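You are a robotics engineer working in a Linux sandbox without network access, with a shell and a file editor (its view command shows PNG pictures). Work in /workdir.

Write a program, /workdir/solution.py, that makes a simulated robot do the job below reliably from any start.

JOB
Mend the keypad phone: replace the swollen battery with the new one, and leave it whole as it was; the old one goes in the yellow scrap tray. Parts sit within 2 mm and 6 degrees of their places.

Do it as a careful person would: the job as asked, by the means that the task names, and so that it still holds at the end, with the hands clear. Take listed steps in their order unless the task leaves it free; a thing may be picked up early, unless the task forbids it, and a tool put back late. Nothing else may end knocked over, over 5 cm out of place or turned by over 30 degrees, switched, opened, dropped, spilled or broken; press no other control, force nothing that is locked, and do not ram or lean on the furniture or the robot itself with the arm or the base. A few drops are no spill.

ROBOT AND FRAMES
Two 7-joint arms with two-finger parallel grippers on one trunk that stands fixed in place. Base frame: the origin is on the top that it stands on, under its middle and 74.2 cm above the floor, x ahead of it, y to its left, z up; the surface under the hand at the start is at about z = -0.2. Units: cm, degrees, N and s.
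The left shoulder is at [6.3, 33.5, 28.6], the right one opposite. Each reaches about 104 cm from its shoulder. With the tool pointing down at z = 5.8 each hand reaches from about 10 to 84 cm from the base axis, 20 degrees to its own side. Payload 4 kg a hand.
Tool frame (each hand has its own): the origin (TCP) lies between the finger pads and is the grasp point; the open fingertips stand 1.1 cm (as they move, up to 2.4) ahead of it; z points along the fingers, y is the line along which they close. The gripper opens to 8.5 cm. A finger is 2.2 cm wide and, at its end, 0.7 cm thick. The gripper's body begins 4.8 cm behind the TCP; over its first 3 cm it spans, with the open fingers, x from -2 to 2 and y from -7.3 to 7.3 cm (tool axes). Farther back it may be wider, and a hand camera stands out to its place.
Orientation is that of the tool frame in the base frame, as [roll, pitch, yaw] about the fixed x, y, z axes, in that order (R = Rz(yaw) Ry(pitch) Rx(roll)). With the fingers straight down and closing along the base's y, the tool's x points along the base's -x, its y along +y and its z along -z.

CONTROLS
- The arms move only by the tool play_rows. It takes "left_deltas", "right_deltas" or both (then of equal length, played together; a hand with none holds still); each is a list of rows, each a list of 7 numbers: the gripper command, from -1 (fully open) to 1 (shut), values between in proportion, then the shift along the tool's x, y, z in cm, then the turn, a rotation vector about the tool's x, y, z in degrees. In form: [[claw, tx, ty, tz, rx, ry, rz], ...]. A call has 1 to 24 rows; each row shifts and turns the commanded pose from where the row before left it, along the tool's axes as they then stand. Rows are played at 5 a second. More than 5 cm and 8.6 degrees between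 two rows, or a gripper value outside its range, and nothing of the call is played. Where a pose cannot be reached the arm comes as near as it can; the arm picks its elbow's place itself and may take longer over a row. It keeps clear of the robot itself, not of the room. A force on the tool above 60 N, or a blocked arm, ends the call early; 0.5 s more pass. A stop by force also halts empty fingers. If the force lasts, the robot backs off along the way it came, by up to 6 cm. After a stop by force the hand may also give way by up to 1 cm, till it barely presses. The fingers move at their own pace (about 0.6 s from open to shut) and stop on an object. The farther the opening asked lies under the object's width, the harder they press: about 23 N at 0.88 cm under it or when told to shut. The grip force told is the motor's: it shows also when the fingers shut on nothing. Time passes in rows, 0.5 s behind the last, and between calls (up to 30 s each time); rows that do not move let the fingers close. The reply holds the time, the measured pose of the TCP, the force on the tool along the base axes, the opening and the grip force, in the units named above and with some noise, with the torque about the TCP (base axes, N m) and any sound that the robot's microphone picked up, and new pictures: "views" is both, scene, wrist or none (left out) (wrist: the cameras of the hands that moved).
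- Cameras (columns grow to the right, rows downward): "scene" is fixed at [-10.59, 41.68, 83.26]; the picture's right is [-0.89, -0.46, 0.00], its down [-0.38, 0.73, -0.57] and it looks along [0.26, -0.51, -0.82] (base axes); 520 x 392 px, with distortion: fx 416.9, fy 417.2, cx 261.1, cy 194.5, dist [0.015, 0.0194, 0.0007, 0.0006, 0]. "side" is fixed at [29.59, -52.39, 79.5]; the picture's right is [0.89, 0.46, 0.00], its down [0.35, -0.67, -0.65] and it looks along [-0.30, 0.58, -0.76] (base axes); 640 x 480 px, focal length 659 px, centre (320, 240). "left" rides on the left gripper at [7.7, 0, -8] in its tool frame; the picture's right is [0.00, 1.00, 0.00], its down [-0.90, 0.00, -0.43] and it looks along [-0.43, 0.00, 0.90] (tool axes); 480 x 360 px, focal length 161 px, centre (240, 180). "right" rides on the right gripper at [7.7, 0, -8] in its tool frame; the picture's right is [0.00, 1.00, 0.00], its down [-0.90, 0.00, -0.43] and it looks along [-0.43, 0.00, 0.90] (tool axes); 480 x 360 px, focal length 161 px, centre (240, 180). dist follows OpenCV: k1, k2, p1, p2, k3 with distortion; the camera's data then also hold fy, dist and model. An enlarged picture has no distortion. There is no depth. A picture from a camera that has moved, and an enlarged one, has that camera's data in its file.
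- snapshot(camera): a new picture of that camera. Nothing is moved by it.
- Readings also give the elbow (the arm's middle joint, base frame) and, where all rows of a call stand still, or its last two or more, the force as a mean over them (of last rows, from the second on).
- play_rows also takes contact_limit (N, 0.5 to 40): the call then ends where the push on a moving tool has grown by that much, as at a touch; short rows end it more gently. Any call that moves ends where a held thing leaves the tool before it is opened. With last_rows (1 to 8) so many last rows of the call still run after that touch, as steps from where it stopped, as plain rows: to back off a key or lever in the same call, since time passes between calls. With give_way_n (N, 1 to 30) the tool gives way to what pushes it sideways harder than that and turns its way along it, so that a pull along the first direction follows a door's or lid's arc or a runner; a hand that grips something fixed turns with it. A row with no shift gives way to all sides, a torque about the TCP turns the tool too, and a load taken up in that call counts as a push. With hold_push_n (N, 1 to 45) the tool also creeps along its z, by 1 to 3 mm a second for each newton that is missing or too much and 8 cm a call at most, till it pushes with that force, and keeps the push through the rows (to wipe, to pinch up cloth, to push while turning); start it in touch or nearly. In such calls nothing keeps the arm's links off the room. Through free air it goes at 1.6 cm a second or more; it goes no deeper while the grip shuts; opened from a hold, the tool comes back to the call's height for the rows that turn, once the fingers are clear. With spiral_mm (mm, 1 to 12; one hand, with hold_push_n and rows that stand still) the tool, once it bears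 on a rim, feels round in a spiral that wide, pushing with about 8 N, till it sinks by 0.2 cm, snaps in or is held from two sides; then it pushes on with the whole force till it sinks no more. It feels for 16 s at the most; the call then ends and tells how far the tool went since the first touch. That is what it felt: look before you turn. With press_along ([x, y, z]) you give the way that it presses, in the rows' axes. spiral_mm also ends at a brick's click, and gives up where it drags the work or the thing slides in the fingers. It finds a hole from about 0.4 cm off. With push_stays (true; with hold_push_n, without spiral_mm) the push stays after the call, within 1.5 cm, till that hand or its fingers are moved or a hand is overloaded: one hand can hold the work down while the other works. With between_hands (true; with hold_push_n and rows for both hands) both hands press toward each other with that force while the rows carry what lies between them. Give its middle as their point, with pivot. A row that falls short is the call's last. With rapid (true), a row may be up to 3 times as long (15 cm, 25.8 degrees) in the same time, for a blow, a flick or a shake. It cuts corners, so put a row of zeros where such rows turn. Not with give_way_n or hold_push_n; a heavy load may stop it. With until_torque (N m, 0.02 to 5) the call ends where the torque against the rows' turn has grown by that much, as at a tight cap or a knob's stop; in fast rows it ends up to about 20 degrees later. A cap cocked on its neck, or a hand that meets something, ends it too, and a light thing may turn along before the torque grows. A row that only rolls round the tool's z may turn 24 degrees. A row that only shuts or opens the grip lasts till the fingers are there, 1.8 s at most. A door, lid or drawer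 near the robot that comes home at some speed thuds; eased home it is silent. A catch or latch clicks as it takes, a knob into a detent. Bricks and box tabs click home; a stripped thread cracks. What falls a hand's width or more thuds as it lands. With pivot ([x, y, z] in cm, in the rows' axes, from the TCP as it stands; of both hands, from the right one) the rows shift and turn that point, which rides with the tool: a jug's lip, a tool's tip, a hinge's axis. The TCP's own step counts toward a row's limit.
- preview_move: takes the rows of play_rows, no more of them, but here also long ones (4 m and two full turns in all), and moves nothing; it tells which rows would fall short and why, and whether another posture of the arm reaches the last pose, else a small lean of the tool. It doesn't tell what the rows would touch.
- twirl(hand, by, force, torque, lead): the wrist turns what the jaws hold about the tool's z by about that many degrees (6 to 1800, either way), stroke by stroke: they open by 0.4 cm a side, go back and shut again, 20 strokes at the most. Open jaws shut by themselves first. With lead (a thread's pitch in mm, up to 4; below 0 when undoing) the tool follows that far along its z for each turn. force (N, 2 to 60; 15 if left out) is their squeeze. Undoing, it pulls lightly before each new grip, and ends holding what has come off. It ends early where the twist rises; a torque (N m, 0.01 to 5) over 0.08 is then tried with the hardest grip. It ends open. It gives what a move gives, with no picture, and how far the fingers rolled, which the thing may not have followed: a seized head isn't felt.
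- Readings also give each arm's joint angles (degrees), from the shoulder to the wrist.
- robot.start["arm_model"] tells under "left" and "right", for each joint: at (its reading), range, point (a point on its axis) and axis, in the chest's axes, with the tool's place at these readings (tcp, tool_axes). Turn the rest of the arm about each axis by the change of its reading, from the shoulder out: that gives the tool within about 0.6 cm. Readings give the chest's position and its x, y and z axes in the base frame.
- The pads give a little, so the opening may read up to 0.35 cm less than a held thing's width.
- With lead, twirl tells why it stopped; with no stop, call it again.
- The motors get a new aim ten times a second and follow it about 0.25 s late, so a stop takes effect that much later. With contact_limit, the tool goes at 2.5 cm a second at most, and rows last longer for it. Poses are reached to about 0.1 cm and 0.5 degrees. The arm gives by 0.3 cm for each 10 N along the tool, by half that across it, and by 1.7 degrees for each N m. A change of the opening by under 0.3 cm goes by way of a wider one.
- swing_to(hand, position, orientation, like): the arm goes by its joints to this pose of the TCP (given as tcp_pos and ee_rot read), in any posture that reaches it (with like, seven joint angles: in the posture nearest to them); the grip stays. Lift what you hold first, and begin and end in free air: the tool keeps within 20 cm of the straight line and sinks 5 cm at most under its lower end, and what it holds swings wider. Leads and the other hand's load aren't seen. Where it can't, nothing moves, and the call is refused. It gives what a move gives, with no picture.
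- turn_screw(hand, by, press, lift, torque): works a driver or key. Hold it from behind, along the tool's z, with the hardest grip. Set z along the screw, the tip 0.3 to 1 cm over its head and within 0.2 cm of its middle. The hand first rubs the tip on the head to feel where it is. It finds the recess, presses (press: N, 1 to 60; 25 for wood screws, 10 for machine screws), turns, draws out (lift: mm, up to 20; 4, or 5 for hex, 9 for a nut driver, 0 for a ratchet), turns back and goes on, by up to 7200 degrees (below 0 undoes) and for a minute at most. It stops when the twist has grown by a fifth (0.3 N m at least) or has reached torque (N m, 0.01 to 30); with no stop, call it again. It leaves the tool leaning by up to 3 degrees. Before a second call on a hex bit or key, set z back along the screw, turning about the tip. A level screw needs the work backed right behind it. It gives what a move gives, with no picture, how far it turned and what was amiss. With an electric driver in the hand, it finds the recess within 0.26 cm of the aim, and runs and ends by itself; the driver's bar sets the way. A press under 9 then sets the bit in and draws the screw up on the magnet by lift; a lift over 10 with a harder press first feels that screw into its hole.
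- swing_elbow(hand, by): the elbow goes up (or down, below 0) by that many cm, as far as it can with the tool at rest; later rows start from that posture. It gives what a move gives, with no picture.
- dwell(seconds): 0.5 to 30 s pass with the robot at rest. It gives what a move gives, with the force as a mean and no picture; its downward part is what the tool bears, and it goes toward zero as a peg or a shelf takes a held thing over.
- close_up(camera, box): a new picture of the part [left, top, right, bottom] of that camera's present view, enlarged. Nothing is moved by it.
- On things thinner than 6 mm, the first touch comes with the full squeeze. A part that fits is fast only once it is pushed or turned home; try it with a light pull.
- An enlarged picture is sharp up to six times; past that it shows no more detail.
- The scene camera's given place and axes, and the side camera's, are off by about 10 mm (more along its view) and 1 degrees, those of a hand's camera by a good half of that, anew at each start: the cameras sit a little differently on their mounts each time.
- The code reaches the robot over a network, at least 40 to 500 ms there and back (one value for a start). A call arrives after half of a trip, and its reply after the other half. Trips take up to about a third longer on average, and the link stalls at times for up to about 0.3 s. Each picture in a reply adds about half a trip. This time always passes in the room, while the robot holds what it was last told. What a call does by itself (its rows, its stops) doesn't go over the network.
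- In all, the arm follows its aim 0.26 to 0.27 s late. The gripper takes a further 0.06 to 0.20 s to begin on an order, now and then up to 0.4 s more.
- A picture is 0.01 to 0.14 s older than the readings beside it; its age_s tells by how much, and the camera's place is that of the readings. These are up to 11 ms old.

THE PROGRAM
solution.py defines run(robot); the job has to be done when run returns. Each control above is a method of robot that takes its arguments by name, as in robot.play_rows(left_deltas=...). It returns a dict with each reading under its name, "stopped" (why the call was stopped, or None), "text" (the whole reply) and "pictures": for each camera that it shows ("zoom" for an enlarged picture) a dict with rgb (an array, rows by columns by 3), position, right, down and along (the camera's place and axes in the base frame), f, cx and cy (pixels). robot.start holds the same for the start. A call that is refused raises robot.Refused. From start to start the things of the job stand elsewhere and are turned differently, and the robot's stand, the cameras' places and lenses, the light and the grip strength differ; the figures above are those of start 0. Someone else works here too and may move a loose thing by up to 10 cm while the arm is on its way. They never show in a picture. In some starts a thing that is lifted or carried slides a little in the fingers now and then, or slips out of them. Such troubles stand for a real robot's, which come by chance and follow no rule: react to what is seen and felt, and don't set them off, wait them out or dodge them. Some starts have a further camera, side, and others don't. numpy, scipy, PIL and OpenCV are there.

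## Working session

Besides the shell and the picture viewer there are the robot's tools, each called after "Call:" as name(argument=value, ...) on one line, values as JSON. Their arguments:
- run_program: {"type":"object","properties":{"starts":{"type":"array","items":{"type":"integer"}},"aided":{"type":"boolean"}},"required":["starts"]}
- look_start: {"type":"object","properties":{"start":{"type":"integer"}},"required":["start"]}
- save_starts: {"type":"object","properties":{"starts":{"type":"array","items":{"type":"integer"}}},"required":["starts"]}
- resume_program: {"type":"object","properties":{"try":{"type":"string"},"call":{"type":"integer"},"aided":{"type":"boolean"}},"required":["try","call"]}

Start 0 reads:
time: 0.0
left_tcp_pos: [37.18, 5.74, 34.74]
left_ee_rot: [180.0, 0.0, -180.0]
left_force: [-0.1, -0.6, 0.4]
left_torque: [0.01, 0.03, -0.01]
left_finger_gap: 8.52
left_finger_force: 0.0
left_joint angles: [30.8, 14.7, -13.7, 82.4, 3.5, 83.3, 135.6]
left_elbow: [15.28, 28.1, 69.42]
right_tcp_pos: [35.91, -28.74, 24.52]
right_ee_rot: [-180.0, 0.1, -180.0]
right_force: [-0.7, 0.9, 0.4]
right_torque: [0.03, 0.01, 0.0]
right_finger_gap: 8.52
right_finger_force: 0.1
right_joint angles: [-109.0, -40.0, -74.0, 113.7, -38.7, 81.6, -133.7]
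right_elbow: [13.91, -6.66, 60.58]
chest position: [0.0, -0.01, 28.58]
chest axes: [[1.0, -0.0002, 0.0], [0.0002, 1.0, 0.0], [0.0, 0.0, 1.0]]
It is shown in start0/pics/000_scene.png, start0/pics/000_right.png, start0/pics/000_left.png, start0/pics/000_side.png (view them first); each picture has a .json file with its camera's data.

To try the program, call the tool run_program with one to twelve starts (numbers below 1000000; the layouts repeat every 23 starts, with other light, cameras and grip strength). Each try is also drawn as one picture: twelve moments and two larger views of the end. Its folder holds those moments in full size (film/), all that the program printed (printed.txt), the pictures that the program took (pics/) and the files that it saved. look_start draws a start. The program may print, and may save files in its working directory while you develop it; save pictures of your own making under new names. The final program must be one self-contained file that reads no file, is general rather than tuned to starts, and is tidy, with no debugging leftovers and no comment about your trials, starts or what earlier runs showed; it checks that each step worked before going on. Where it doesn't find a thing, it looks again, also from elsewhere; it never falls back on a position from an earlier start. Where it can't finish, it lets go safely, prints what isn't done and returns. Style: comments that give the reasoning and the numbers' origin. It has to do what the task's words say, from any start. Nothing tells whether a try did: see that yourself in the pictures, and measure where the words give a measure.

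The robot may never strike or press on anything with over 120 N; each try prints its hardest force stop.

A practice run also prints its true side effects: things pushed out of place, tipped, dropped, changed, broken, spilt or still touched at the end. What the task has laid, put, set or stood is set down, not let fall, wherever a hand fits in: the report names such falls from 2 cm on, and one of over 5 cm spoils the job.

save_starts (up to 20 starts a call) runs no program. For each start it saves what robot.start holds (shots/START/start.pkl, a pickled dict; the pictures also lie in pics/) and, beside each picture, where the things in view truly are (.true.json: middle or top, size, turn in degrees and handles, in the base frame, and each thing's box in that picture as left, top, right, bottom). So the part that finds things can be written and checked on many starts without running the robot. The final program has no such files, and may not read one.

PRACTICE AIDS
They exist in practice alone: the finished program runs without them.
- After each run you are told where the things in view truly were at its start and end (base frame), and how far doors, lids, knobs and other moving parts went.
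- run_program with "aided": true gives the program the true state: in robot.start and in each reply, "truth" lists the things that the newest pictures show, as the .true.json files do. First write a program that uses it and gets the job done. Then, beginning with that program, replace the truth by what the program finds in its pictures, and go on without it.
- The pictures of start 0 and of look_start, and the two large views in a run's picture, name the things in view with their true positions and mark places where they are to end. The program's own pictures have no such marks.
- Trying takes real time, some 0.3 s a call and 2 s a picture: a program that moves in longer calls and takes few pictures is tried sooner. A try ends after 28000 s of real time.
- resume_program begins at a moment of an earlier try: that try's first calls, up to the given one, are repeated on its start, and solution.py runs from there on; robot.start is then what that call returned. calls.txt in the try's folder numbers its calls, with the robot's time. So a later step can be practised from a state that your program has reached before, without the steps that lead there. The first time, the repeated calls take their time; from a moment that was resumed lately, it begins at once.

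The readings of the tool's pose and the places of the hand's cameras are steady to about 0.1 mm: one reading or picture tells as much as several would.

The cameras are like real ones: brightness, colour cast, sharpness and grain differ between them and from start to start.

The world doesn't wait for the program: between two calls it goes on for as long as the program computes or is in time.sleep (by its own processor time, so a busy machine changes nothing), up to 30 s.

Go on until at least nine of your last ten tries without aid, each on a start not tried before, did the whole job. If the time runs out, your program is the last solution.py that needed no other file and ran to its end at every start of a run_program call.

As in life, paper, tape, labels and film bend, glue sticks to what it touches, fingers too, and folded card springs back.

```bash
cd /workdir; ls -laR . | head -50; cat start0/pics/*.json
```

```text
.:
total 16
drwxr-xr-x  4 agent agent 4096 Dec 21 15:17 .
drwxr-xr-x 22 root  root  4096 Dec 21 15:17 ..
drwxr-xr-x  2 agent agent 4096 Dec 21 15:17 pics
drwxr-xr-x  3 agent agent 4096 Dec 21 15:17 start0

./pics:
total 8
drwxr-xr-x 2 agent agent 4096 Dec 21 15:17 .
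drwxr-xr-x 4 agent agent 4096 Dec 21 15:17 ..

./start0:
total 12
drwxr-xr-x 3 agent agent 4096 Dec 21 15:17 .
drwxr-xr-x 4 agent agent 4096 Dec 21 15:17 ..
drwxr-xr-x 2 agent agent 4096 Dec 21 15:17 pics

./start0/pics:
total 1104
drwxr-xr-x 2 agent agent   4096 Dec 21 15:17 .
drwxr-xr-x 3 agent agent   4096 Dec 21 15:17 ..
-rw-r--r-- 1 agent agent    190 Jan  1  1970 000_left.json
-rw-r--r-- 1 agent agent 204756 Jan  1  1970 000_left.png
-rw-r--r-- 1 agent agent    190 Jan  1  1970 000_right.json
-rw-r--r-- 1 agent agent 216951 Jan  1  1970 000_right.png
-rw-r--r-- 1 agent agent    273 Jan  1  1970 000_scene.json
-rw-r--r-- 1 agent agent 279643 Jan  1  1970 000_scene.png
-rw-r--r-- 1 agent agent    192 Jan  1  1970 000_side.json
-rw-r--r-- 1 agent agent 399695 Jan  1  1970 000_side.png
{"position": [29.5, 5.86, 42.81], "right": [0.001, 1.0, 0.0002], "down": [0.9024, -0.0011, 0.4308], "along": [0.4308, -0.0003, -0.9024], "f": 160.8, "cx": 240.0, "cy": 180.0, "age_s": 0.043}{"position": [28.3, -28.72, 32.51], "right": [-0.0003, 1.0, 0.0002], "down": [0.9019, 0.0002, 0.432], "along": [0.432, 0.0004, -0.9019], "f": 160.8, "cx": 240.0, "cy": 180.0, "age_s": 0.016}{"position": [-10.59, 41.68, 83.26], "right": [-0.8892, -0.4575, 0.0], "down": [-0.3765, 0.7317, -0.5682], "along": [0.2599, -0.5053, -0.8229], "f": 416.9, "cx": 261.1, "cy": 194.5, "fy": 417.2, "dist": [0.015, 0.0194, 0.0007, 0.0006, 0], "model": "radial", "age_s": 0.062}{"position": [29.59, -52.39, 79.5], "right": [0.8878, 0.4602, 0.0], "down": [0.3489, -0.6731, -0.6521], "along": [-0.3001, 0.579, -0.7581], "f": 659.4, "cx": 320.0, "cy": 240.0, "age_s": 0.06}
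```

View /workdir/start0/pics/000_scene.png

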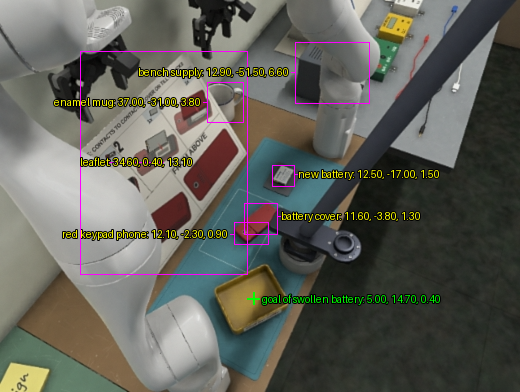

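View /workdir/start0/pics/000_right.png

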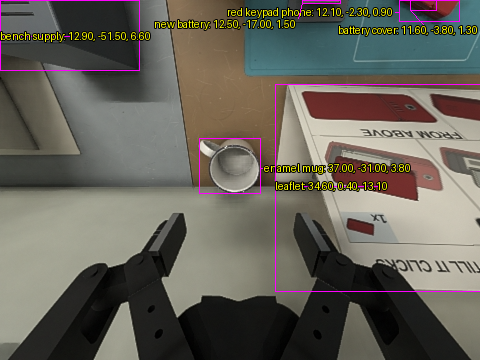

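View /workdir/start0/pics/000_left.png

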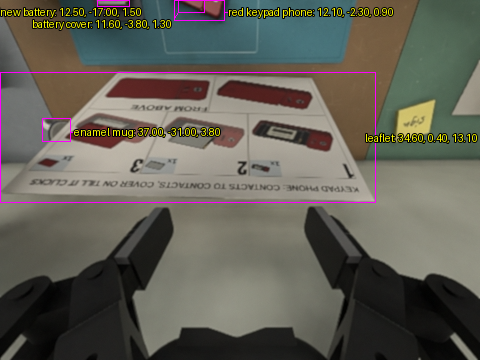

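View /workdir/start0/pics/000_side.png

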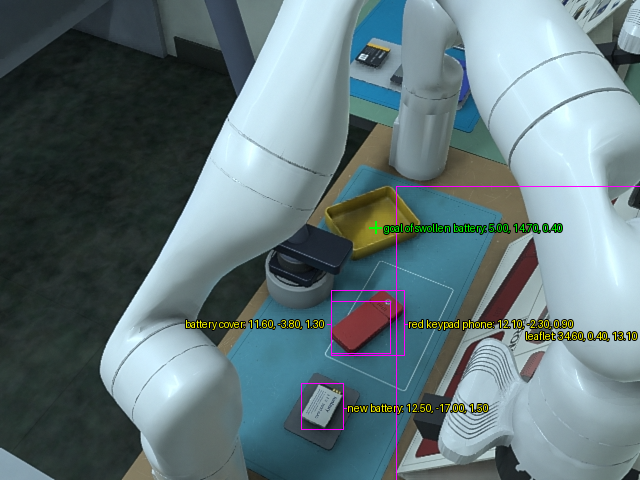

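Call:
save_starts(starts=[0,1,2,3,4,5,6,7,8,9,10,11,12,13,14,15,16,17,18,19])

```text
shots/0: start.pkl, pics/000_scene.true.json, pics/000_right.true.json, pics/000_left.true.json, pics/000_side.true.json
shots/1: start.pkl, pics/000_scene.true.json, pics/000_right.true.json, pics/000_left.true.json, pics/000_side.true.json
shots/2: start.pkl, pics/000_scene.true.json, pics/000_right.true.json, pics/000_left.true.json, pics/000_side.true.json
shots/3: start.pkl, pics/000_scene.true.json, pics/000_right.true.json, pics/000_left.true.json, pics/000_side.true.json
shots/4: start.pkl, pics/000_scene.true.json, pics/000_right.true.json, pics/000_left.true.json, pics/000_side.true.json
shots/5: start.pkl, pics/000_scene.true.json, pics/000_right.true.json, pics/000_left.true.json, pics/000_side.true.json
shots/6: start.pkl, pics/000_scene.true.json, pics/000_right.true.json, pics/000_left.true.json, pics/000_side.true.json
shots/7: start.pkl, pics/000_scene.true.json, pics/000_right.true.json, pics/000_left.true.json, pics/000_side.true.json
shots/8: start.pkl, pics/000_scene.true.json, pics/000_right.true.json, pics/000_left.true.json, pics/000_side.true.json
shots/9: start.pkl, pics/000_scene.true.json, pics/000_right.true.json, pics/000_left.true.json, pics/000_side.true.json
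shots/10: start.pkl, pics/000_scene.true.json, pics/000_right.true.json, pics/000_left.true.json, pics/000_side.true.json
shots/11: start.pkl, pics/000_scene.true.json, pics/000_right.true.json, pics/000_left.true.json, pics/000_side.true.json
shots/12: start.pkl, pics/000_scene.true.json, pics/000_right.true.json, pics/000_left.true.json, pics/000_side.true.json
shots/13: start.pkl, pics/000_scene.true.json, pics/000_right.true.json, pics/000_left.true.json, pics/000_side.true.json
shots/14: start.pkl, pics/000_scene.true.json, pics/000_right.true.json, pics/000_left.true.json, pics/000_side.true.json
shots/15: start.pkl, pics/000_scene.true.json, pics/000_right.true.json, pics/000_left.true.json, pics/000_side.true.json
shots/16: start.pkl, pics/000_scene.true.json, pics/000_right.true.json, pics/000_left.true.json, pics/000_side.true.json
shots/17: start.pkl, pics/000_scene.true.json, pics/000_right.true.json, pics/000_left.true.json, pics/000_side.true.json
shots/18: start.pkl, pics/000_scene.true.json, pics/000_right.true.json, pics/000_left.true.json, pics/000_side.true.json
shots/19: start.pkl, pics/000_scene.true.json, pics/000_right.true.json, pics/000_left.true.json, pics/000_side.true.json
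```

Call:
save_starts(starts=[20,21,22])

```text
shots/20: start.pkl, pics/000_scene.true.json, pics/000_right.true.json, pics/000_left.true.json, pics/000_side.true.json
shots/21: start.pkl, pics/000_scene.true.json, pics/000_right.true.json, pics/000_left.true.json, pics/000_side.true.json
shots/22: start.pkl, pics/000_scene.true.json, pics/000_right.true.json, pics/000_left.true.json, pics/000_side.true.json
```

```bash
cd /workdir; ls shots/0 shots/0/pics; cat shots/0/pics/000_scene.true.json; echo; python3 -c "
import pickle
d=pickle.load(open('shots/0/start.pkl','rb'))
for k,v in d.items():
    if k=='pictures':
        for c,p in v.items(): print(c,{a:(b if a!='rgb' else b.shape) for a,b in p.items()})
    else: print(k,v)
"; nproc; free -g; python3 -V; pip list 2>/dev/null
```

```text
shots/0:
pics
start.pkl

shots/0/pics:
000_left.json
000_left.png
000_left.true.json
000_right.json
000_right.png
000_right.true.json
000_scene.json
000_scene.png
000_scene.true.json
000_side.json
000_side.png
000_side.true.json
{"time_s": 0.0, "things": [{"name": "red keypad phone", "centre": [12.1, -2.3, 0.9], "size": [10.8, 4.6, 1.7], "yaw": -110.0, "tilt": 0, "foot_top_z": [0.0, 1.7], "box": [234, 222, 268, 244]}, {"name": "new battery", "centre": [12.5, -17.0, 1.5], "size": [5.3, 3.4, 0.6], "yaw": -90.0, "tilt": 0, "foot_top_z": [1.2, 1.8], "box": [272, 165, 294, 186]}, {"name": "battery cover", "centre": [11.6, -3.8, 1.3], "size": [7.6, 4.6, 0.8], "yaw": -110.0, "tilt": 0, "foot_top_z": [0.9, 1.7], "box": [244, 203, 277, 234]}, {"name": "scrap", "top": [5.0, 14.7, 0.4], "size": [11.9, 9.4], "yaw": -126.0}, {"name": "enamel mug", "centre": [37.0, -31.0, 3.8], "size": [11.8, 8.6, 8.0], "yaw": -125.0, "tilt": 0, "foot_top_z": [-0.2, 7.8], "handles": [[33.7, -35.7, 4.9]], "box":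 [207, 82, 243, 122]}, {"name": "leaflet", "centre": [34.6, 0.4, 13.1], "size": [42.0, 19.3, 26.5], "yaw": -92.0, "tilt": 0, "foot_top_z": [-0.2, 26.3], "box": [80, 51, 247, 274]}, {"name": "bench supply", "centre": [12.9, -51.5, 6.6], "size": [11.0, 18.1, 13.6], "yaw": -90.0, "tilt": 0, "foot_top_z": [-0.2, 13.4], "box": [295, 42, 369, 103]}]}
stopped None
text time: 0.0
left_tcp_pos: [37.18, 5.74, 34.74]
left_ee_rot: [180.0, 0.0, -180.0]
left_force: [-0.1, -0.6, 0.4]
left_torque: [0.01, 0.03, -0.01]
left_finger_gap: 8.52
left_finger_force: 0.0
left_joint angles: [30.8, 14.7, -13.7, 82.4, 3.5, 83.3, 135.6]
left_elbow: [15.28, 28.1, 69.42]
right_tcp_pos: [35.91, -28.74, 24.52]
right_ee_rot: [-180.0, 0.1, -180.0]
right_force: [-0.7, 0.9, 0.4]
right_torque: [0.03, 0.01, 0.0]
right_finger_gap: 8.52
right_finger_force: 0.1
right_joint angles: [-109.0, -40.0, -74.0, 113.7, -38.7, 81.6, -133.7]
right_elbow: [13.91, -6.66, 60.58]
chest position: [0.0, -0.01, 28.58]
chest axes: [[1.0, -0.0002, 0.0], [0.0002, 1.0, 0.0], [0.0, 0.0, 1.0]]
time 0.0
left_tcp_pos [37.18, 5.74, 34.74]
left_ee_rot [180.0, 0.0, -180.0]
left_force [-0.1, -0.6, 0.4]
left_torque [0.01, 0.03, -0.01]
left_finger_gap 8.52
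left_finger_force 0.0
left_joint angles [30.8, 14.7, -13.7, 82.4, 3.5, 83.3, 135.6]
left_elbow [15.28, 28.1, 69.42]
right_tcp_pos [35.91, -28.74, 24.52]
right_ee_rot [-180.0, 0.1, -180.0]
right_force [-0.7, 0.9, 0.4]
right_torque [0.03, 0.01, 0.0]
right_finger_gap 8.52
right_finger_force 0.1
right_joint angles [-109.0, -40.0, -74.0, 113.7, -38.7, 81.6, -133.7]
right_elbow [13.91, -6.66, 60.58]
chest position [0.0, -0.01, 28.58]
chest axes [[1.0, -0.0002, 0.0], [0.0002, 1.0, 0.0], [0.0, 0.0, 1.0]]
scene {'position': array([-10.59,  41.68,  83.26]), 'right': array([-0.8892, -0.4575,  0.    ]), 'down': array([-0.3765,  0.7317, -0.5682]), 'along': array([ 0.2599, -0.5053, -0.8229]), 'f': 416.9, 'cx': 261.1, 'cy': 194.5, 'fy': 417.2, 'dist': array([0.015 , 0.0194, 0.0007, 0.0006, 0.    ]), 'model': 'radial', 'age_s': 0.062, 'rgb': (392, 520, 3)}
right {'position': array([ 28.3 , -28.72,  32.51]), 'right': array([-3.e-04,  1.e+00,  2.e-04]), 'down': array([9.019e-01, 2.000e-04, 4.320e-01]), 'along': array([ 4.320e-01,  4.000e-04, -9.019e-01]), 'f': 160.8, 'cx': 240.0, 'cy': 180.0, 'age_s': 0.016, 'rgb': (360, 480, 3)}
left {'position': array([29.5 ,  5.86, 42.81]), 'right': array([1.e-03, 1.e+00, 2.e-04]), 'down': array([ 0.9024, -0.0011,  0.4308]), 'along': array([ 4.308e-01, -3.000e-04, -9.024e-01]), 'f': 160.8, 'cx': 240.0, 'cy': 180.0, 'age_s': 0.043, 'rgb': (360, 480, 3)}
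side {'position': array([ 29.59, -52.39,  79.5 ]), 'right': array([0.8878, 0.4602, 0.    ]), 'down': array([ 0.3489, -0.6731, -0.6521]), 'along': array([-0.3001,  0.579 , -0.7581]), 'f': 659.4, 'cx': 320.0, 'cy': 240.0, 'age_s': 0.06, 'rgb': (480, 640, 3)}
arm_model {'left': {'at': [30.78, 14.72, -13.67, 82.38, 3.46, 83.31, 135.6], 'range': [[-175.0, 175.0], [-126.0, 126.0], [-175.0, 175.0], [2.0, 145.0], [-175.0, 175.0], [-117.0, 117.0], [-175.0, 175.0]], 'point': [[6.0, 33.0, -12.83], [6.28, 33.46, 0.0], [11.19, 31.27, 20.35], [15.34, 28.08, 40.74], [29.69, 13.14, 38.35], [37.19, 5.76, 37.11], [37.18, 5.75, 20.37]], 'axis': [[0.0, 0.0, -1.0], [0.5117, 0.8592, 0.0], [0.2183, -0.13, 0.9672], [0.6936, 0.7179, -0.06], [0.7094, -0.6951, -0.1165], [0.6999, 0.7143, -0.0001], [-0.0001, 0.0, -1.0]], 'slides': [False, False, False, False, False, False, False], 'tcp': [37.17, 5.75, 6.16], 'tool_axes': [[-1.0, 0.0003, 0.0001], [0.0003, 1.0, 0.0], [-0.0001, 0.0, -1.0]]}, 'right': {'at': [-109.04, -40.0, -73.96, 113.73, -38.7, 81.57, -133.7], 'range': [[-175.0, 175.0], [-126.0, 126.0], [-175.0, 175.0], [2.0, 145.0], [-175.0, 175.0], [-117.0, 117.0], [-175.0, 175.0]], 'point': [[6.0, -33.0, -12.83], [5.49, -32.82, 0.0], [9.3, -19.83, 16.12], [14.03, -6.67, 31.84], [28.61, -21.17, 28.41], [35.87, -28.73, 26.87], [35.91, -28.72, 10.12]], 'axis': [[0.0, 0.0, 1.0], [0.9453, -0.3262, 0.0], [-0.2097, -0.6076, -0.7661], [0.5013, 0.6059, -0.6177], [-0.6842, 0.7146, 0.1457], [0.7225, 0.6914, 0.0011], [-0.0014, 0.0, 1.0]], 'slides': [False, False, False, False, False, False, False], 'tcp': [35.93, -28.72, -4.08], 'tool_axes': [[-1.0, -0.0007, -0.0014], [-0.0007, 1.0, 0.0], [0.0014, 0.0, -1.0]]}}
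2
               total        used        free      shared  buff/cache   available
Mem:               3           0           3           0           0           3
Swap:              0           0           0
Python 3.13.15
```

```bash
cd /workdir; python3 -c "
import json,glob,pickle
for s in range(23):
    th={}
    for f in glob.glob(f'shots/{s}/pics/*.true.json'):
        for t in json.load(open(f))['things']: th[t['name']]=t
    d=pickle.load(open(f'shots/{s}/start.pkl','rb'))
    print('==',s, list(d['pictures']), d['left_tcp_pos'], d['right_tcp_pos'], d['chest position'], d['pictures']['scene']['position'], d['pictures']['scene']['rgb'].shape, d['pictures']['left']['f'])
    for n,t in th.items(): print('   ',n,t.get('centre',t.get('top')),t['size'],t['yaw'],t.get('foot_top_z'))
"; python3 -c "import cv2,scipy,numpy,PIL;print(cv2.__version__,scipy.__version__,numpy.__version__,PIL.__version__)"; python3 -c "import matplotlib"
```

```text
== 0 ['scene', 'right', 'left', 'side'] [37.18, 5.74, 34.74] [35.91, -28.74, 24.52] [0.0, -0.01, 28.58] [-10.59  41.68  83.26] (392, 520, 3) 160.8
    red keypad phone [12.1, -2.3, 0.9] [10.8, 4.6, 1.7] -110.0 [0.0, 1.7]
    new battery [12.5, -17.0, 1.5] [5.3, 3.4, 0.6] -90.0 [1.2, 1.8]
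    battery cover [11.6, -3.8, 1.3] [7.6, 4.6, 0.8] -110.0 [0.9, 1.7]
    scrap [5.0, 14.7, 0.4] [11.9, 9.4] -126.0 None
    enamel mug [37.0, -31.0, 3.8] [11.8, 8.6, 8.0] -125.0 [-0.2, 7.8]
    leaflet [34.6, 0.4, 13.1] [42.0, 19.3, 26.5] -92.0 [-0.2, 26.3]
    bench supply [12.9, -51.5, 6.6] [11.0, 18.1, 13.6] -90.0 [-0.2, 13.4]
== 1 ['scene', 'right', 'left', 'side'] [35.19, 13.25, 34.74] [33.8, -16.5, 27.01] [0.0, -0.01, 28.58] [-27.88 -44.01  64.51] (392, 520, 3) 160.8
    red keypad phone [13.4, 0.2, 0.9] [10.8, 4.6, 1.7] -90.0 [0.0, 1.7]
    new battery [12.5, -17.0, 1.5] [5.3, 3.4, 0.6] -90.0 [1.2, 1.8]
    battery cover [13.4, -1.4, 1.3] [7.6, 4.6, 0.8] -90.0 [0.9, 1.7]
    scrap [10.1, 16.2, 0.4] [11.9, 9.4] -61.0 None
    enamel mug [37.0, -31.0, 3.8] [11.8, 8.6, 8.0] -125.0 [-0.2, 7.8]
    leaflet [33.8, 3.9, 13.1] [42.0, 19.3, 26.5] -90.0 [-0.2, 26.3]
    yellow scrap tray [10.1, 16.2, 1.5] [12.5, 10.0, 3.0] -61.0 [0.0, 3.0]
== 2 ['scene', 'right', 'left', 'side'] [37.07, 6.35, 26.92] [38.61, -25.03, 34.73] [-0.01, -0.0, 28.58] [-24.44  58.69  58.59] (392, 520, 3) 160.8
    red keypad phone [17.2, -2.8, 0.9] [10.8, 4.6, 1.7] -110.0 [0.0, 1.7]
    new battery [12.5, -17.0, 1.5] [5.3, 3.4, 0.6] -90.0 [1.2, 1.8]
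    battery cover [16.7, -4.3, 1.3] [7.6, 4.6, 0.8] -110.0 [0.9, 1.7]
    scrap [13.3, 14.0, 0.4] [11.9, 9.4] -120.0 None
    leaflet [34.1, 0.0, 13.1] [42.0, 19.3, 26.5] -90.0 [-0.2, 26.3]
    enamel mug [37.0, -31.0, 3.8] [11.8, 8.6, 8.0] -125.0 [-0.2, 7.8]
    yellow scrap tray [13.3, 14.0, 1.5] [12.5, 10.0, 3.0] -120.0 [0.0, 3.0]
== 3 ['scene', 'right', 'left', 'side'] [32.61, 18.74, 29.43] [36.38, -9.67, 32.86] [0.01, 0.01, 28.58] [-27.81 -39.01  68.31] (392, 520, 3) 160.8
    red keypad phone [17.3, 2.4, 0.9] [10.8, 4.6, 1.7] -125.0 [0.0, 1.7]
    new battery [12.5, -17.0, 1.5] [5.3, 3.4, 0.6] -90.0 [1.2, 1.8]
    battery cover [16.4, 1.1, 1.3] [7.6, 4.6, 0.8] -125.0 [0.9, 1.7]
    scrap [9.6, 18.7, 0.4] [11.9, 9.4] -116.0 None
    leaflet [34.1, 0.0, 13.1] [42.0, 19.3, 26.5] -90.0 [-0.2, 26.3]
    enamel mug [37.0, -31.0, 3.8] [11.8, 8.6, 8.0] -125.0 [-0.2, 7.8]
    yellow scrap tray [9.6, 18.7, 1.5] [12.5, 10.0, 3.0] -116.0 [0.0, 3.0]
    sticky notes [35.0, 48.0, 0.3] [7.6, 7.6, 1.0] -73.0 [-0.2, 0.8]
== 4 ['scene', 'right', 'left', 'side'] [35.53, 12.32, 34.76] [34.32, -15.44, 32.25] [-0.0, 0.0, 28.58] [-26.07  33.37  80.52] (392, 520, 3) 160.8
    red keypad phone [16.2, 1.6, 0.9] [10.8, 4.6, 1.7] -69.0 [0.0, 1.7]
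    new battery [12.5, -17.0, 1.5] [5.3, 3.4, 0.6] -90.0 [1.2, 1.8]
    battery cover [16.8, 0.1, 1.3] [7.6, 4.6, 0.8] -69.0 [0.9, 1.7]
    scrap [4.8, 13.8, 0.4] [11.9, 9.4] -93.0 None
    leaflet [34.6, 7.4, 13.1] [42.0, 19.3, 26.5] -89.0 [-0.2, 26.3]
    enamel mug [37.0, -31.0, 3.8] [11.8, 8.6, 8.0] -125.0 [-0.2, 7.8]
== 5 ['scene', 'right', 'left', 'side'] [36.1, 10.54, 34.76] [38.86, -24.56, 33.68] [0.01, 0.01, 28.57] [-21.94  52.96  73.88] (392, 520, 3) 160.8
    red keypad phone [9.9, -0.4, 0.9] [10.8, 4.6, 1.7] -93.0 [0.0, 1.7]
    new battery [12.5, -17.0, 1.5] [5.3, 3.4, 0.6] -90.0 [1.2, 1.8]
    battery cover [9.8, -2.0, 1.3] [7.6, 4.6, 0.8] -93.0 [0.9, 1.7]
    scrap [4.8, 14.5, 0.4] [11.9, 9.4] -104.0 None
    leaflet [34.8, 2.5, 13.1] [42.0, 19.3, 26.5] -89.0 [-0.2, 26.3]
    enamel mug [37.0, -31.0, 3.8] [11.8, 8.6, 8.0] -125.0 [-0.2, 7.8]
== 6 ['scene', 'right', 'left', 'side'] [26.61, 26.59, 28.32] [37.02, -6.72, 34.73] [0.0, -0.0, 28.57] [-26.67  56.38  64.99] (392, 520, 3) 160.8
    red keypad phone [14.0, 6.6, 0.9] [10.8, 4.6, 1.7] -105.0 [0.0, 1.7]
    new battery [12.5, -17.0, 1.5] [5.3, 3.4, 0.6] -90.0 [1.2, 1.8]
    battery cover [13.6, 5.1, 1.3] [7.6, 4.6, 0.8] -105.0 [0.9, 1.7]
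    scrap [3.5, 15.5, 0.4] [11.9, 9.4] -91.0 None
    leaflet [32.6, 1.3, 13.1] [42.0, 19.3, 26.5] -90.0 [-0.2, 26.3]
    sticky notes [35.0, 48.0, 0.3] [7.6, 7.6, 1.0] -73.0 [-0.2, 0.8]
    yellow scrap tray [3.5, 15.5, 1.5] [12.5, 10.0, 3.0] -91.0 [0.0, 3.0]
    enamel mug [37.0, -31.0, 3.8] [11.8, 8.6, 8.0] -125.0 [-0.2, 7.8]
== 7 ['scene', 'right', 'left', 'side'] [35.62, 12.16, 34.74] [32.95, -18.12, 32.97] [-0.02, -0.0, 28.58] [-13.35  41.81  82.37] (392, 520, 3) 160.8
    red keypad phone [10.9, -0.5, 0.9] [10.8, 4.6, 1.7] -81.0 [0.0, 1.7]
    new battery [12.5, -17.0, 1.5] [5.3, 3.4, 0.6] -90.0 [1.2, 1.8]
    battery cover [11.1, -2.1, 1.3] [7.6, 4.6, 0.8] -81.0 [0.9, 1.7]
    scrap [2.7, 14.1, 0.4] [11.9, 9.4] -81.0 None
    leaflet [33.8, 2.7, 13.1] [42.0, 19.3, 26.5] -93.0 [-0.2, 26.3]
    enamel mug [37.0, -31.0, 3.8] [11.8, 8.6, 8.0] -125.0 [-0.2, 7.8]
== 8 ['scene', 'right', 'left', 'side'] [37.49, 3.03, 29.18] [36.03, -28.56, 34.74] [0.02, -0.01, 28.59] [-32.87 -50.74  70.32] (392, 520, 3) 160.8
    red keypad phone [11.8, -4.9, 0.9] [10.8, 4.6, 1.7] -97.0 [0.0, 1.7]
    new battery [12.5, -17.0, 1.5] [5.3, 3.4, 0.6] -90.0 [1.2, 1.8]
    battery cover [11.6, -6.5, 1.3] [7.6, 4.6, 0.8] -97.0 [0.9, 1.7]
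    leaflet [33.2, 3.6, 13.1] [42.0, 19.3, 26.5] -89.0 [-0.2, 26.3]
    enamel mug [37.0, -31.0, 3.8] [11.8, 8.6, 8.0] -125.0 [-0.2, 7.8]
    bench supply [12.9, -51.5, 6.6] [11.0, 18.1, 13.6] -90.0 [-0.2, 13.4]
    yellow scrap tray [9.2, 18.5, 1.5] [12.5, 10.0, 3.0] -116.0 [0.0, 3.0]
== 9 ['scene', 'right', 'left', 'side'] [37.06, 6.55, 29.99] [37.42, -26.67, 31.9] [0.0, 0.0, 28.58] [-16.29  54.48  69.33] (392, 520, 3) 160.8
    red keypad phone [13.0, -3.4, 0.9] [10.8, 4.6, 1.7] -127.0 [0.0, 1.7]
    new battery [12.5, -17.0, 1.5] [5.3, 3.4, 0.6] -90.0 [1.2, 1.8]
    battery cover [12.0, -4.7, 1.3] [7.6, 4.6, 0.8] -127.0 [0.9, 1.7]
    scrap [8.6, 13.8, 0.4] [11.9, 9.4] -86.0 None
    leaflet [32.7, -0.2, 13.1] [42.0, 19.3, 26.5] -91.0 [-0.2, 26.3]
    enamel mug [37.0, -31.0, 3.8] [11.8, 8.6, 8.0] -125.0 [-0.2, 7.8]
    yellow scrap tray [8.6, 13.8, 1.5] [12.5, 10.0, 3.0] -86.0 [0.0, 3.0]
    bench supply [12.9, -51.5, 6.6] [11.0, 18.1, 13.6] -90.0 [-0.2, 13.4]
== 10 ['scene', 'right', 'left', 'side'] [36.3, 9.82, 34.72] [33.25, -17.6, 26.87] [0.01, 0.0, 28.6] [-43.49  74.16  80.26] (392, 520, 3) 160.8
    red keypad phone [11.7, -2.5, 0.9] [10.8, 4.6, 1.7] -61.0 [0.0, 1.7]
    new battery [12.5, -17.0, 1.5] [5.3, 3.4, 0.6] -90.0 [1.2, 1.8]
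    battery cover [12.4, -3.9, 1.3] [7.6, 4.6, 0.8] -61.0 [0.9, 1.7]
    scrap [10.5, 16.1, 0.4] [11.9, 9.4] -101.0 None
    leaflet [33.2, 1.0, 13.1] [42.0, 19.3, 26.5] -92.0 [-0.2, 26.3]
    enamel mug [37.0, -31.0, 3.8] [11.8, 8.6, 8.0] -125.0 [-0.2, 7.8]
    yellow scrap tray [10.5, 16.1, 1.5] [12.5, 10.0, 3.0] -101.0 [0.0, 3.0]
    bench supply [12.9, -51.5, 6.6] [11.0, 18.1, 13.6] -90.0 [-0.2, 13.4]
== 11 ['scene', 'right', 'left', 'side'] [36.03, 10.85, 34.71] [33.3, -17.51, 31.36] [0.01, 0.01, 28.57] [-26.34  52.49  59.16] (392, 520, 3) 160.8
    red keypad phone [14.9, -1.2, 0.9] [10.8, 4.6, 1.7] -100.0 [0.0, 1.7]
    new battery [12.5, -17.0, 1.5] [5.3, 3.4, 0.6] -90.0 [1.2, 1.8]
    battery cover [14.7, -2.8, 1.3] [7.6, 4.6, 0.8] -100.0 [0.9, 1.7]
    scrap [10.1, 14.7, 0.4] [11.9, 9.4] -100.0 None
    leaflet [34.4, 0.8, 13.1] [42.0, 19.3, 26.5] -89.0 [-0.2, 26.3]
    enamel mug [37.0, -31.0, 3.8] [11.8, 8.6, 8.0] -125.0 [-0.2, 7.8]
    yellow scrap tray [10.1, 14.7, 1.5] [12.5, 10.0, 3.0] -100.0 [0.0, 3.0]
== 12 ['scene', 'right', 'left', 'side'] [37.62, 0.82, 28.46] [34.58, -30.3, 29.94] [-0.01, 0.02, 28.56] [-21.29  53.13  63.72] (392, 520, 3) 160.8
    red keypad phone [11.1, -4.3, 0.9] [10.8, 4.6, 1.7] -106.0 [0.0, 1.7]
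    new battery [12.5, -17.0, 1.5] [5.3, 3.4, 0.6] -90.0 [1.2, 1.8]
    battery cover [10.7, -5.8, 1.3] [7.6, 4.6, 0.8] -106.0 [0.9, 1.7]
    scrap [8.7, 14.6, 0.4] [11.9, 9.4] -91.0 None
    leaflet [34.8, 0.2, 13.1] [42.0, 19.3, 26.5] -90.0 [-0.2, 26.3]
    enamel mug [37.0, -31.0, 3.8] [11.8, 8.6, 8.0] -125.0 [-0.2, 7.8]
    bench supply [12.9, -51.5, 6.6] [11.0, 18.1, 13.6] -90.0 [-0.2, 13.4]
    yellow scrap tray [8.7, 14.6, 1.5] [12.5, 10.0, 3.0] -91.0 [0.0, 3.0]
== 13 ['scene', 'right', 'left', 'side'] [36.52, 9.03, 34.73] [37.93, -26.04, 34.73] [-0.03, 0.0, 28.59] [-13.03  45.08  82.23] (392, 520, 3) 160.8
    red keypad phone [13.5, -1.7, 0.9] [10.8, 4.6, 1.7] -113.0 [0.0, 1.7]
    new battery [12.5, -17.0, 1.5] [5.3, 3.4, 0.6] -90.0 [1.2, 1.8]
    battery cover [12.9, -3.2, 1.3] [7.6, 4.6, 0.8] -113.0 [0.9, 1.7]
    scrap [9.2, 14.7, 0.4] [11.9, 9.4] -67.0 None
    leaflet [33.7, -0.5, 13.1] [42.0, 19.3, 26.5] -92.0 [-0.2, 26.3]
    enamel mug [37.0, -31.0, 3.8] [11.8, 8.6, 8.0] -125.0 [-0.2, 7.8]
    yellow scrap tray [9.2, 14.7, 1.5] [12.5, 10.0, 3.0] -67.0 [0.0, 3.0]
    bench supply [12.9, -51.5, 6.6] [11.0, 18.1, 13.6] -90.0 [-0.2, 13.4]
== 14 ['scene', 'right', 'left', 'side'] [36.42, 9.32, 34.75] [39.36, -23.79, 34.75] [0.0, -0.0, 28.59] [-33.99 -57.08  64.76] (392, 520, 3) 160.8
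    red keypad phone [10.1, -1.5, 0.9] [10.8, 4.6, 1.7] -95.0 [0.0, 1.7]
    new battery [12.5, -17.0, 1.5] [5.3, 3.4, 0.6] -90.0 [1.2, 1.8]
    battery cover [10.0, -3.1, 1.3] [7.6, 4.6, 0.8] -95.0 [0.9, 1.7]
    scrap [3.9, 17.9, 0.4] [11.9, 9.4] -83.0 None
    leaflet [33.1, 3.6, 13.1] [42.0, 19.3, 26.5] -90.0 [-0.2, 26.3]
    enamel mug [37.0, -31.0, 3.8] [11.8, 8.6, 8.0] -125.0 [-0.2, 7.8]
== 15 ['scene', 'right', 'left', 'side'] [35.0, 13.8, 34.73] [34.26, -15.54, 31.43] [-0.0, 0.01, 28.57] [-11.44  39.58  79.53] (392, 520, 3) 160.8
    red keypad phone [17.1, 1.4, 0.9] [10.8, 4.6, 1.7] -84.0 [0.0, 1.7]
    new battery [12.5, -17.0, 1.5] [5.3, 3.4, 0.6] -90.0 [1.2, 1.8]
    battery cover [17.3, -0.2, 1.3] [7.6, 4.6, 0.8] -84.0 [0.9, 1.7]
    scrap [13.4, 17.3, 0.4] [11.9, 9.4] -80.0 None
    leaflet [34.4, 1.1, 13.1] [42.0, 19.3, 26.5] -89.0 [-0.2, 26.3]
    enamel mug [37.0, -31.0, 3.8] [11.8, 8.6, 8.0] -125.0 [-0.2, 7.8]
    yellow scrap tray [13.4, 17.3, 1.5] [12.5, 10.0, 3.0] -80.0 [0.0, 3.0]
== 16 ['scene', 'right', 'left', 'side'] [37.31, 4.77, 32.47] [37.12, -27.18, 34.72] [0.0, -0.01, 28.57] [-16.9   36.73  82.65] (392, 520, 3) 160.8
    red keypad phone [15.2, -5.5, 0.9] [10.8, 4.6, 1.7] -95.0 [0.0, 1.7]
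    new battery [12.5, -17.0, 1.5] [5.3, 3.4, 0.6] -90.0 [1.2, 1.8]
    battery cover [15.0, -7.1, 1.3] [7.6, 4.6, 0.8] -95.0 [0.9, 1.7]
    scrap [13.5, 13.3, 0.4] [11.9, 9.4] -87.0 None
    leaflet [33.6, 4.9, 13.1] [42.0, 19.3, 26.5] -93.0 [-0.2, 26.3]
    enamel mug [37.0, -31.0, 3.8] [11.8, 8.6, 8.0] -125.0 [-0.2, 7.8]
    yellow scrap tray [13.5, 13.3, 1.5] [12.5, 10.0, 3.0] -87.0 [0.0, 3.0]
    bench supply [12.9, -51.5, 6.6] [11.0, 18.1, 13.6] -90.0 [-0.2, 13.4]
== 17 ['scene', 'right', 'left', 'side'] [39.17, 24.06, 32.33] [34.17, -15.73, 24.43] [0.02, 0.0, 28.58] [-33.68  48.99  67.33] (392, 520, 3) 160.8
    red keypad phone [12.5, 1.6, 0.9] [10.8, 4.6, 1.7] -96.0 [0.0, 1.7]
    new battery [12.5, -17.0, 1.5] [5.3, 3.4, 0.6] -90.0 [1.2, 1.8]
    battery cover [12.4, 0.0, 1.3] [7.6, 4.6, 0.8] -96.0 [0.9, 1.7]
    scrap [8.7, 17.2, 0.4] [11.9, 9.4] -72.0 None
    leaflet [34.8, 2.4, 13.1] [42.0, 19.3, 26.5] -89.0 [-0.2, 26.3]
    enamel mug [37.0, -31.0, 3.8] [11.8, 8.6, 8.0] -125.0 [-0.2, 7.8]
    sticky notes [35.0, 48.0, 0.3] [7.6, 7.6, 1.0] -73.0 [-0.2, 0.8]
    yellow scrap tray [8.7, 17.2, 1.5] [12.5, 10.0, 3.0] -72.0 [0.0, 3.0]
    bench supply [12.9, -51.5, 6.6] [11.0, 18.1, 13.6] -90.0 [-0.2, 13.4]
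== 18 ['scene', 'right', 'left', 'side'] [39.4, 23.7, 31.7] [36.55, -8.84, 34.74] [0.01, -0.0, 28.58] [-28.48  47.09  74.37] (392, 520, 3) 160.8
    red keypad phone [12.1, 1.7, 0.9] [10.8, 4.6, 1.7] -117.0 [0.0, 1.7]
    new battery [12.5, -17.0, 1.5] [5.3, 3.4, 0.6] -90.0 [1.2, 1.8]
    battery cover [11.3, 0.2, 1.3] [7.6, 4.6, 0.8] -117.0 [0.9, 1.7]
    scrap [6.8, 17.1, 0.4] [11.9, 9.4] -78.0 None
    leaflet [34.4, -0.5, 13.1] [42.0, 19.3, 26.5] -88.0 [-0.2, 26.3]
    enamel mug [37.0, -31.0, 3.8] [11.8, 8.6, 8.0] -125.0 [-0.2, 7.8]
    sticky notes [35.0, 48.0, 0.3] [7.6, 7.6, 1.0] -73.0 [-0.2, 0.8]
== 19 ['scene', 'right', 'left', 'side'] [36.27, 9.99, 33.47] [32.41, -19.13, 24.5] [0.01, -0.0, 28.57] [-28.43 -40.18  68.26] (392, 520, 3) 160.8
    red keypad phone [14.2, -2.7, 0.9] [10.8, 4.6, 1.7] -111.0 [0.0, 1.7]
    new battery [12.5, -16.9, 1.5] [5.3, 3.4, 0.6] -92.0 [1.2, 1.8]
    battery cover [13.6, -4.2, 1.3] [7.6, 4.6, 0.8] -111.0 [0.9, 1.7]
    scrap [8.3, 14.2, 0.4] [11.9, 9.4] -57.0 None
    enamel mug [37.0, -31.0, 3.8] [11.8, 8.6, 8.0] -125.0 [-0.2, 7.8]
    leaflet [34.1, 5.1, 13.1] [42.0, 19.3, 26.5] -88.0 [-0.2, 26.3]
    bench supply [12.9, -51.5, 6.6] [11.0, 18.1, 13.6] -90.0 [-0.2, 13.4]
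    yellow scrap tray [8.3, 14.2, 1.5] [12.5, 10.0, 3.0] -57.0 [0.0, 3.0]
== 20 ['scene', 'right', 'left', 'side'] [35.13, 29.72, 34.73] [36.67, -8.36, 34.74] [-0.01, -0.0, 28.58] [-35.22  87.76  87.99] (392, 520, 3) 160.8
    red keypad phone [15.2, 4.5, 0.9] [10.8, 4.6, 1.7] -72.0 [0.0, 1.7]
    new battery [12.5, -17.0, 1.5] [5.3, 3.4, 0.6] -90.0 [1.2, 1.8]
    battery cover [15.7, 3.0, 1.3] [7.6, 4.6, 0.8] -72.0 [0.9, 1.7]
    scrap [8.5, 19.1, 0.4] [11.9, 9.4] -93.0 None
    leaflet [34.2, 8.2, 13.1] [42.0, 19.3, 26.5] -89.0 [-0.2, 26.3]
    enamel mug [37.0, -31.0, 3.8] [11.8, 8.6, 8.0] -125.0 [-0.2, 7.8]
    sticky notes [35.0, 48.0, 0.3] [7.6, 7.6, 1.0] -73.0 [-0.2, 0.8]
    yellow scrap tray [8.5, 19.1, 1.5] [12.5, 10.0, 3.0] -93.0 [0.0, 3.0]
== 21 ['scene', 'right', 'left', 'side'] [33.59, 16.94, 31.77] [35.13, -13.39, 34.73] [0.01, -0.0, 28.57] [-25.84  44.79  72.2 ] (392, 520, 3) 160.8
    red keypad phone [18.9, 2.3, 0.9] [10.8, 4.6, 1.7] -86.0 [0.0, 1.7]
    new battery [12.5, -17.0, 1.5] [5.3, 3.4, 0.6] -90.0 [1.2, 1.8]
    battery cover [19.0, 0.7, 1.3] [7.6, 4.6, 0.8] -86.0 [0.9, 1.7]
    scrap [7.3, 14.2, 0.4] [11.9, 9.4] -108.0 None
    leaflet [34.7, 0.7, 13.1] [42.0, 19.3, 26.5] -91.0 [-0.2, 26.3]
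    enamel mug [37.0, -31.0, 3.8] [11.8, 8.6, 8.0] -125.0 [-0.2, 7.8]
    yellow scrap tray [7.3, 14.2, 1.5] [12.5, 10.0, 3.0] -108.0 [0.0, 3.0]
    sticky notes [35.0, 48.0, 0.3] [7.6, 7.6, 1.0] -73.0 [-0.2, 0.8]
== 22 ['scene', 'right', 'left', 'side'] [36.15, 10.39, 34.75] [38.71, -24.84, 32.15] [0.0, 0.01, 28.6] [-28.31  44.22  75.42] (392, 520, 3) 160.8
    red keypad phone [19.2, -1.8, 0.9] [10.8, 4.6, 1.7] -90.0 [0.0, 1.7]
    new battery [12.5, -17.0, 1.5] [5.3, 3.4, 0.6] -90.0 [1.2, 1.8]
    battery cover [19.2, -3.4, 1.3] [7.6, 4.6, 0.8] -90.0 [0.9, 1.7]
    scrap [7.6, 15.3, 0.4] [11.9, 9.4] -113.0 None
    leaflet [34.3, 4.0, 13.1] [42.0, 19.3, 26.5] -88.0 [-0.2, 26.3]
    enamel mug [37.0, -31.0, 3.8] [11.8, 8.6, 8.0] -125.0 [-0.2, 7.8]
    bench supply [12.9, -51.5, 6.6] [11.0, 18.1, 13.6] -90.0 [-0.2, 13.4]
    yellow scrap tray [7.6, 15.3, 1.5] [12.5, 10.0, 3.0] -113.0 [0.0, 3.0]
4.12.0 1.16.1 2.3.5 12.3.0Traceback (most recent call last):
  File "<string>", line 1, in <module>
    import matplotlib
ModuleNotFoundError: No module named 'matplotlib'
```

```bash
cd /workdir; python3 -c "
import cv2,numpy as np
ims=[]
for s in range(0,12):
    im=cv2.imread(f'shots/{s}/pics/000_scene.png'); cv2.putText(im,str(s),(5,25),0,1,(0,255,255),2); ims.append(im)
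cv2.imwrite('/tmp/m.png',np.vstack([np.hstack(ims[i*4:i*4+4]) for i in range(3)]))
"
cat > solution.py <<'E'
import numpy as np, cv2
def run(robot):
    r=robot.close_up(camera='left', box=[60,60,240,200])
    r=robot.close_up(camera='left', box=[200,60,380,200])
    r=robot.close_up(camera='side', box=[310,270,430,360])
    r=robot.close_up(camera='side', box=[270,365,390,455])
    r=robot.close_up(camera='scene', box=[210,150,340,280])
    r=robot.close_up(camera='right', box=[280,80,480,280])
    print(r['text'])
    print({k:v for k,v in r['pictures']['zoom'].items() if k!='rgb'}, r['pictures']['zoom']['rgb'].shape)
E
```

```text
(no output)
```

View /tmp/m.png

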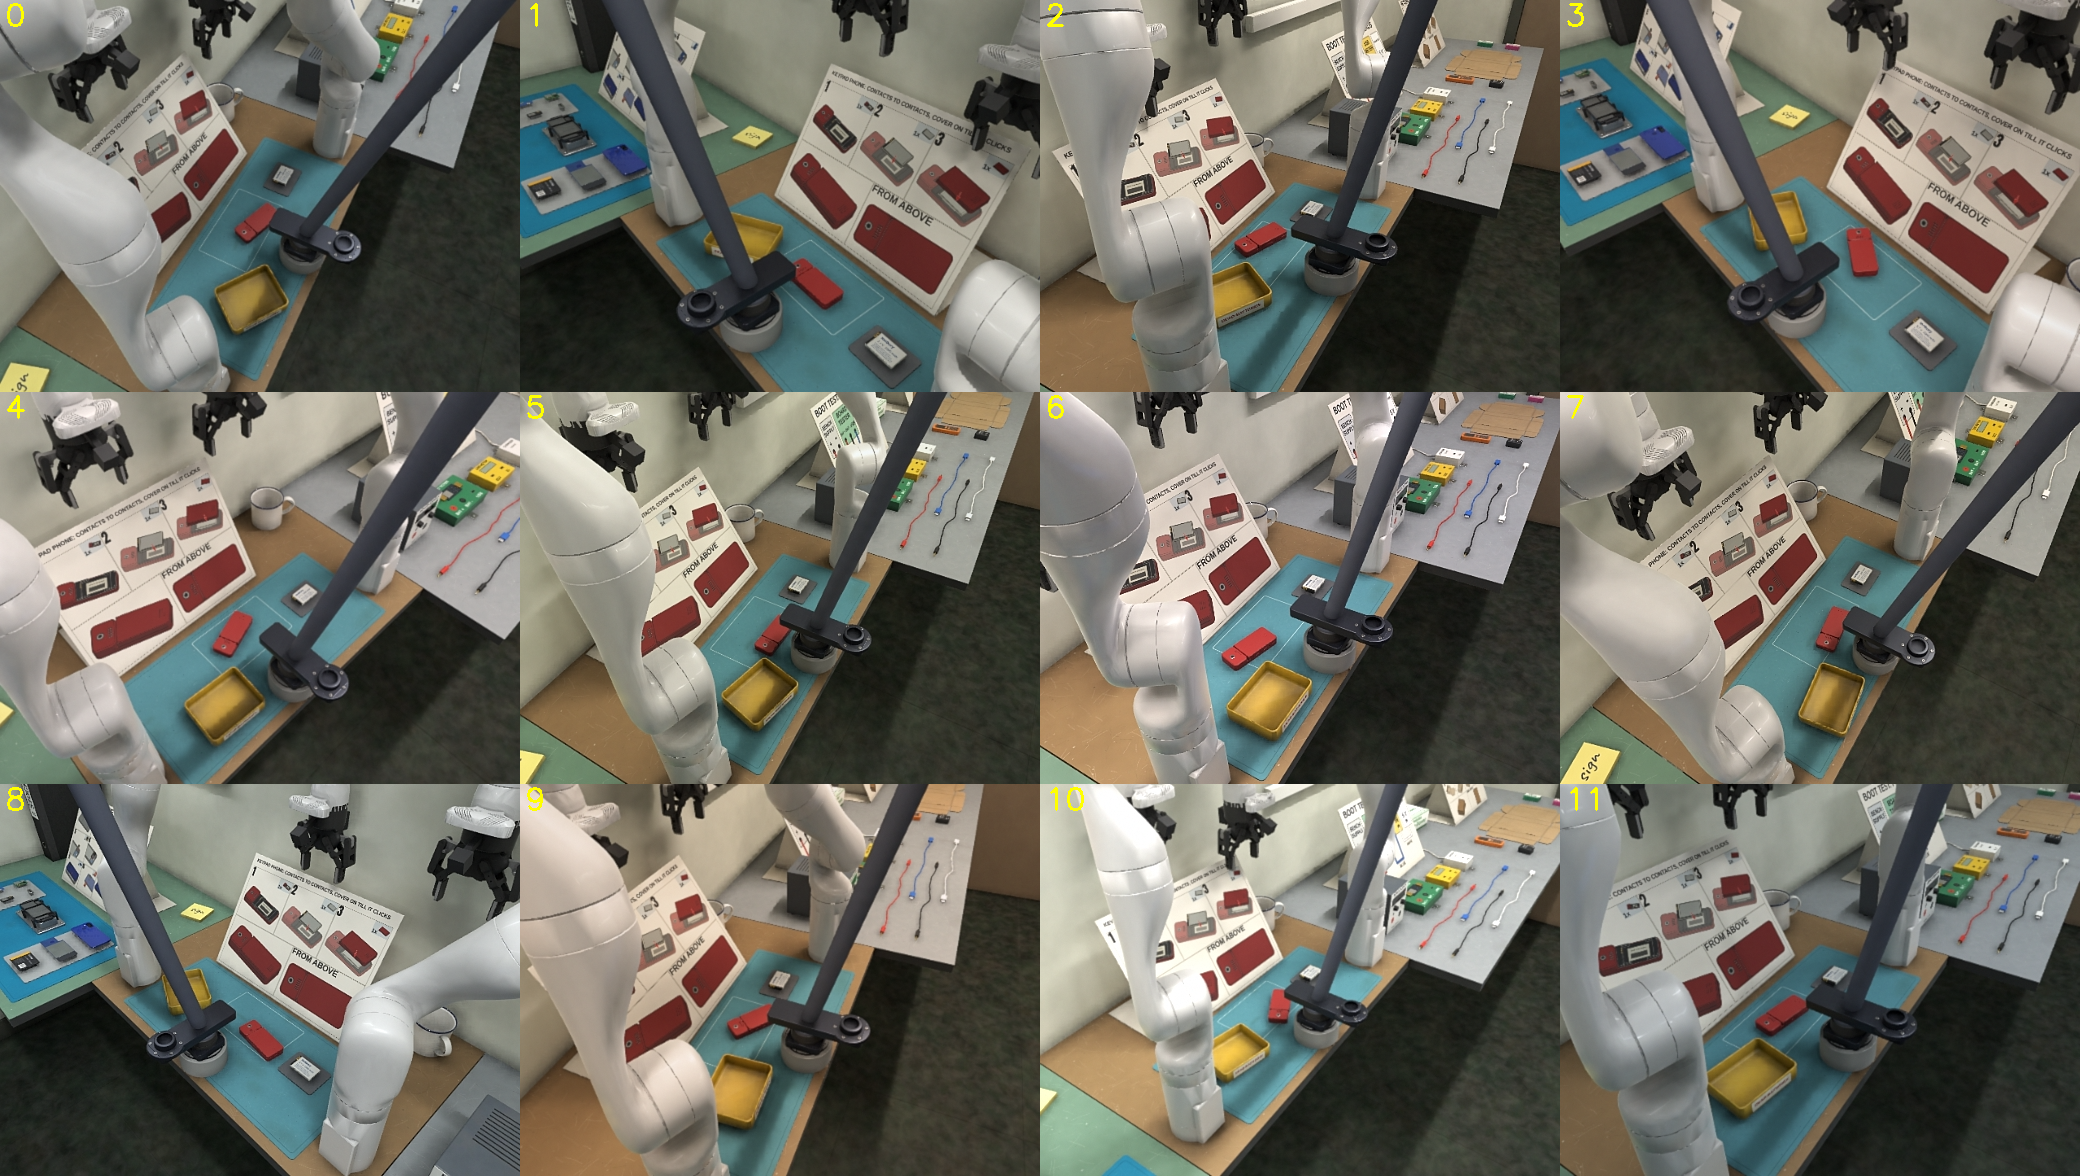

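Call:
run_program(starts=[0], aided=true)

```text
start 0: the program ran to its end; ended at 1 s after 6 calls; force stops 0; side effects: none; picture: runs/003_start0/film.png
truly, at the start (base frame, cm): red keypad phone middle [12.1, -2.3, 0.9], turned -110.0 degrees; new battery middle [12.5, -17.0, 1.5], turned -90.0 degrees; battery cover middle [11.6, -3.8, 1.3], turned -110.0 degrees; scrap top [5.0, 14.7, 0.4], turned -126.0 degrees; enamel mug middle [37.0, -31.0, 3.8], turned -125.0 degrees; leaflet middle [34.6, 0.4, 13.1], turned -92.0 degrees; bench supply middle [12.9, -51.5, 6.6], turned -90.0 degrees
truly, at the end (base frame, cm): red keypad phone middle [12.1, -2.3, 0.9], turned -110.0 degrees; new battery middle [12.5, -17.0, 1.5], turned -90.0 degrees; battery cover middle [11.6, -3.8, 1.3], turned -110.0 degrees; scrap top [5.0, 14.7, 0.4], turned -126.0 degrees; enamel mug middle [37.0, -31.0, 3.8], turned -125.0 degrees; leaflet middle [34.6, 0.4, 13.1], turned -92.0 degrees; bench supply middle [12.9, -51.5, 6.6], turned -90.0 degrees
1.80 times; it has an f, cx and cy of its own
{'position': array([ 28.3 , -28.72,  32.51]), 'right': array([-5.e-04,  1.e+00,  2.e-04]), 'down': array([9.019e-01, 3.000e-04, 4.320e-01]), 'along': array([ 4.320e-01,  4.000e-04, -9.019e-01]), 'f': 289.5, 'cx': 48.0, 'cy': 180.0, 'age_s': 0.034} (360, 480, 3)
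```

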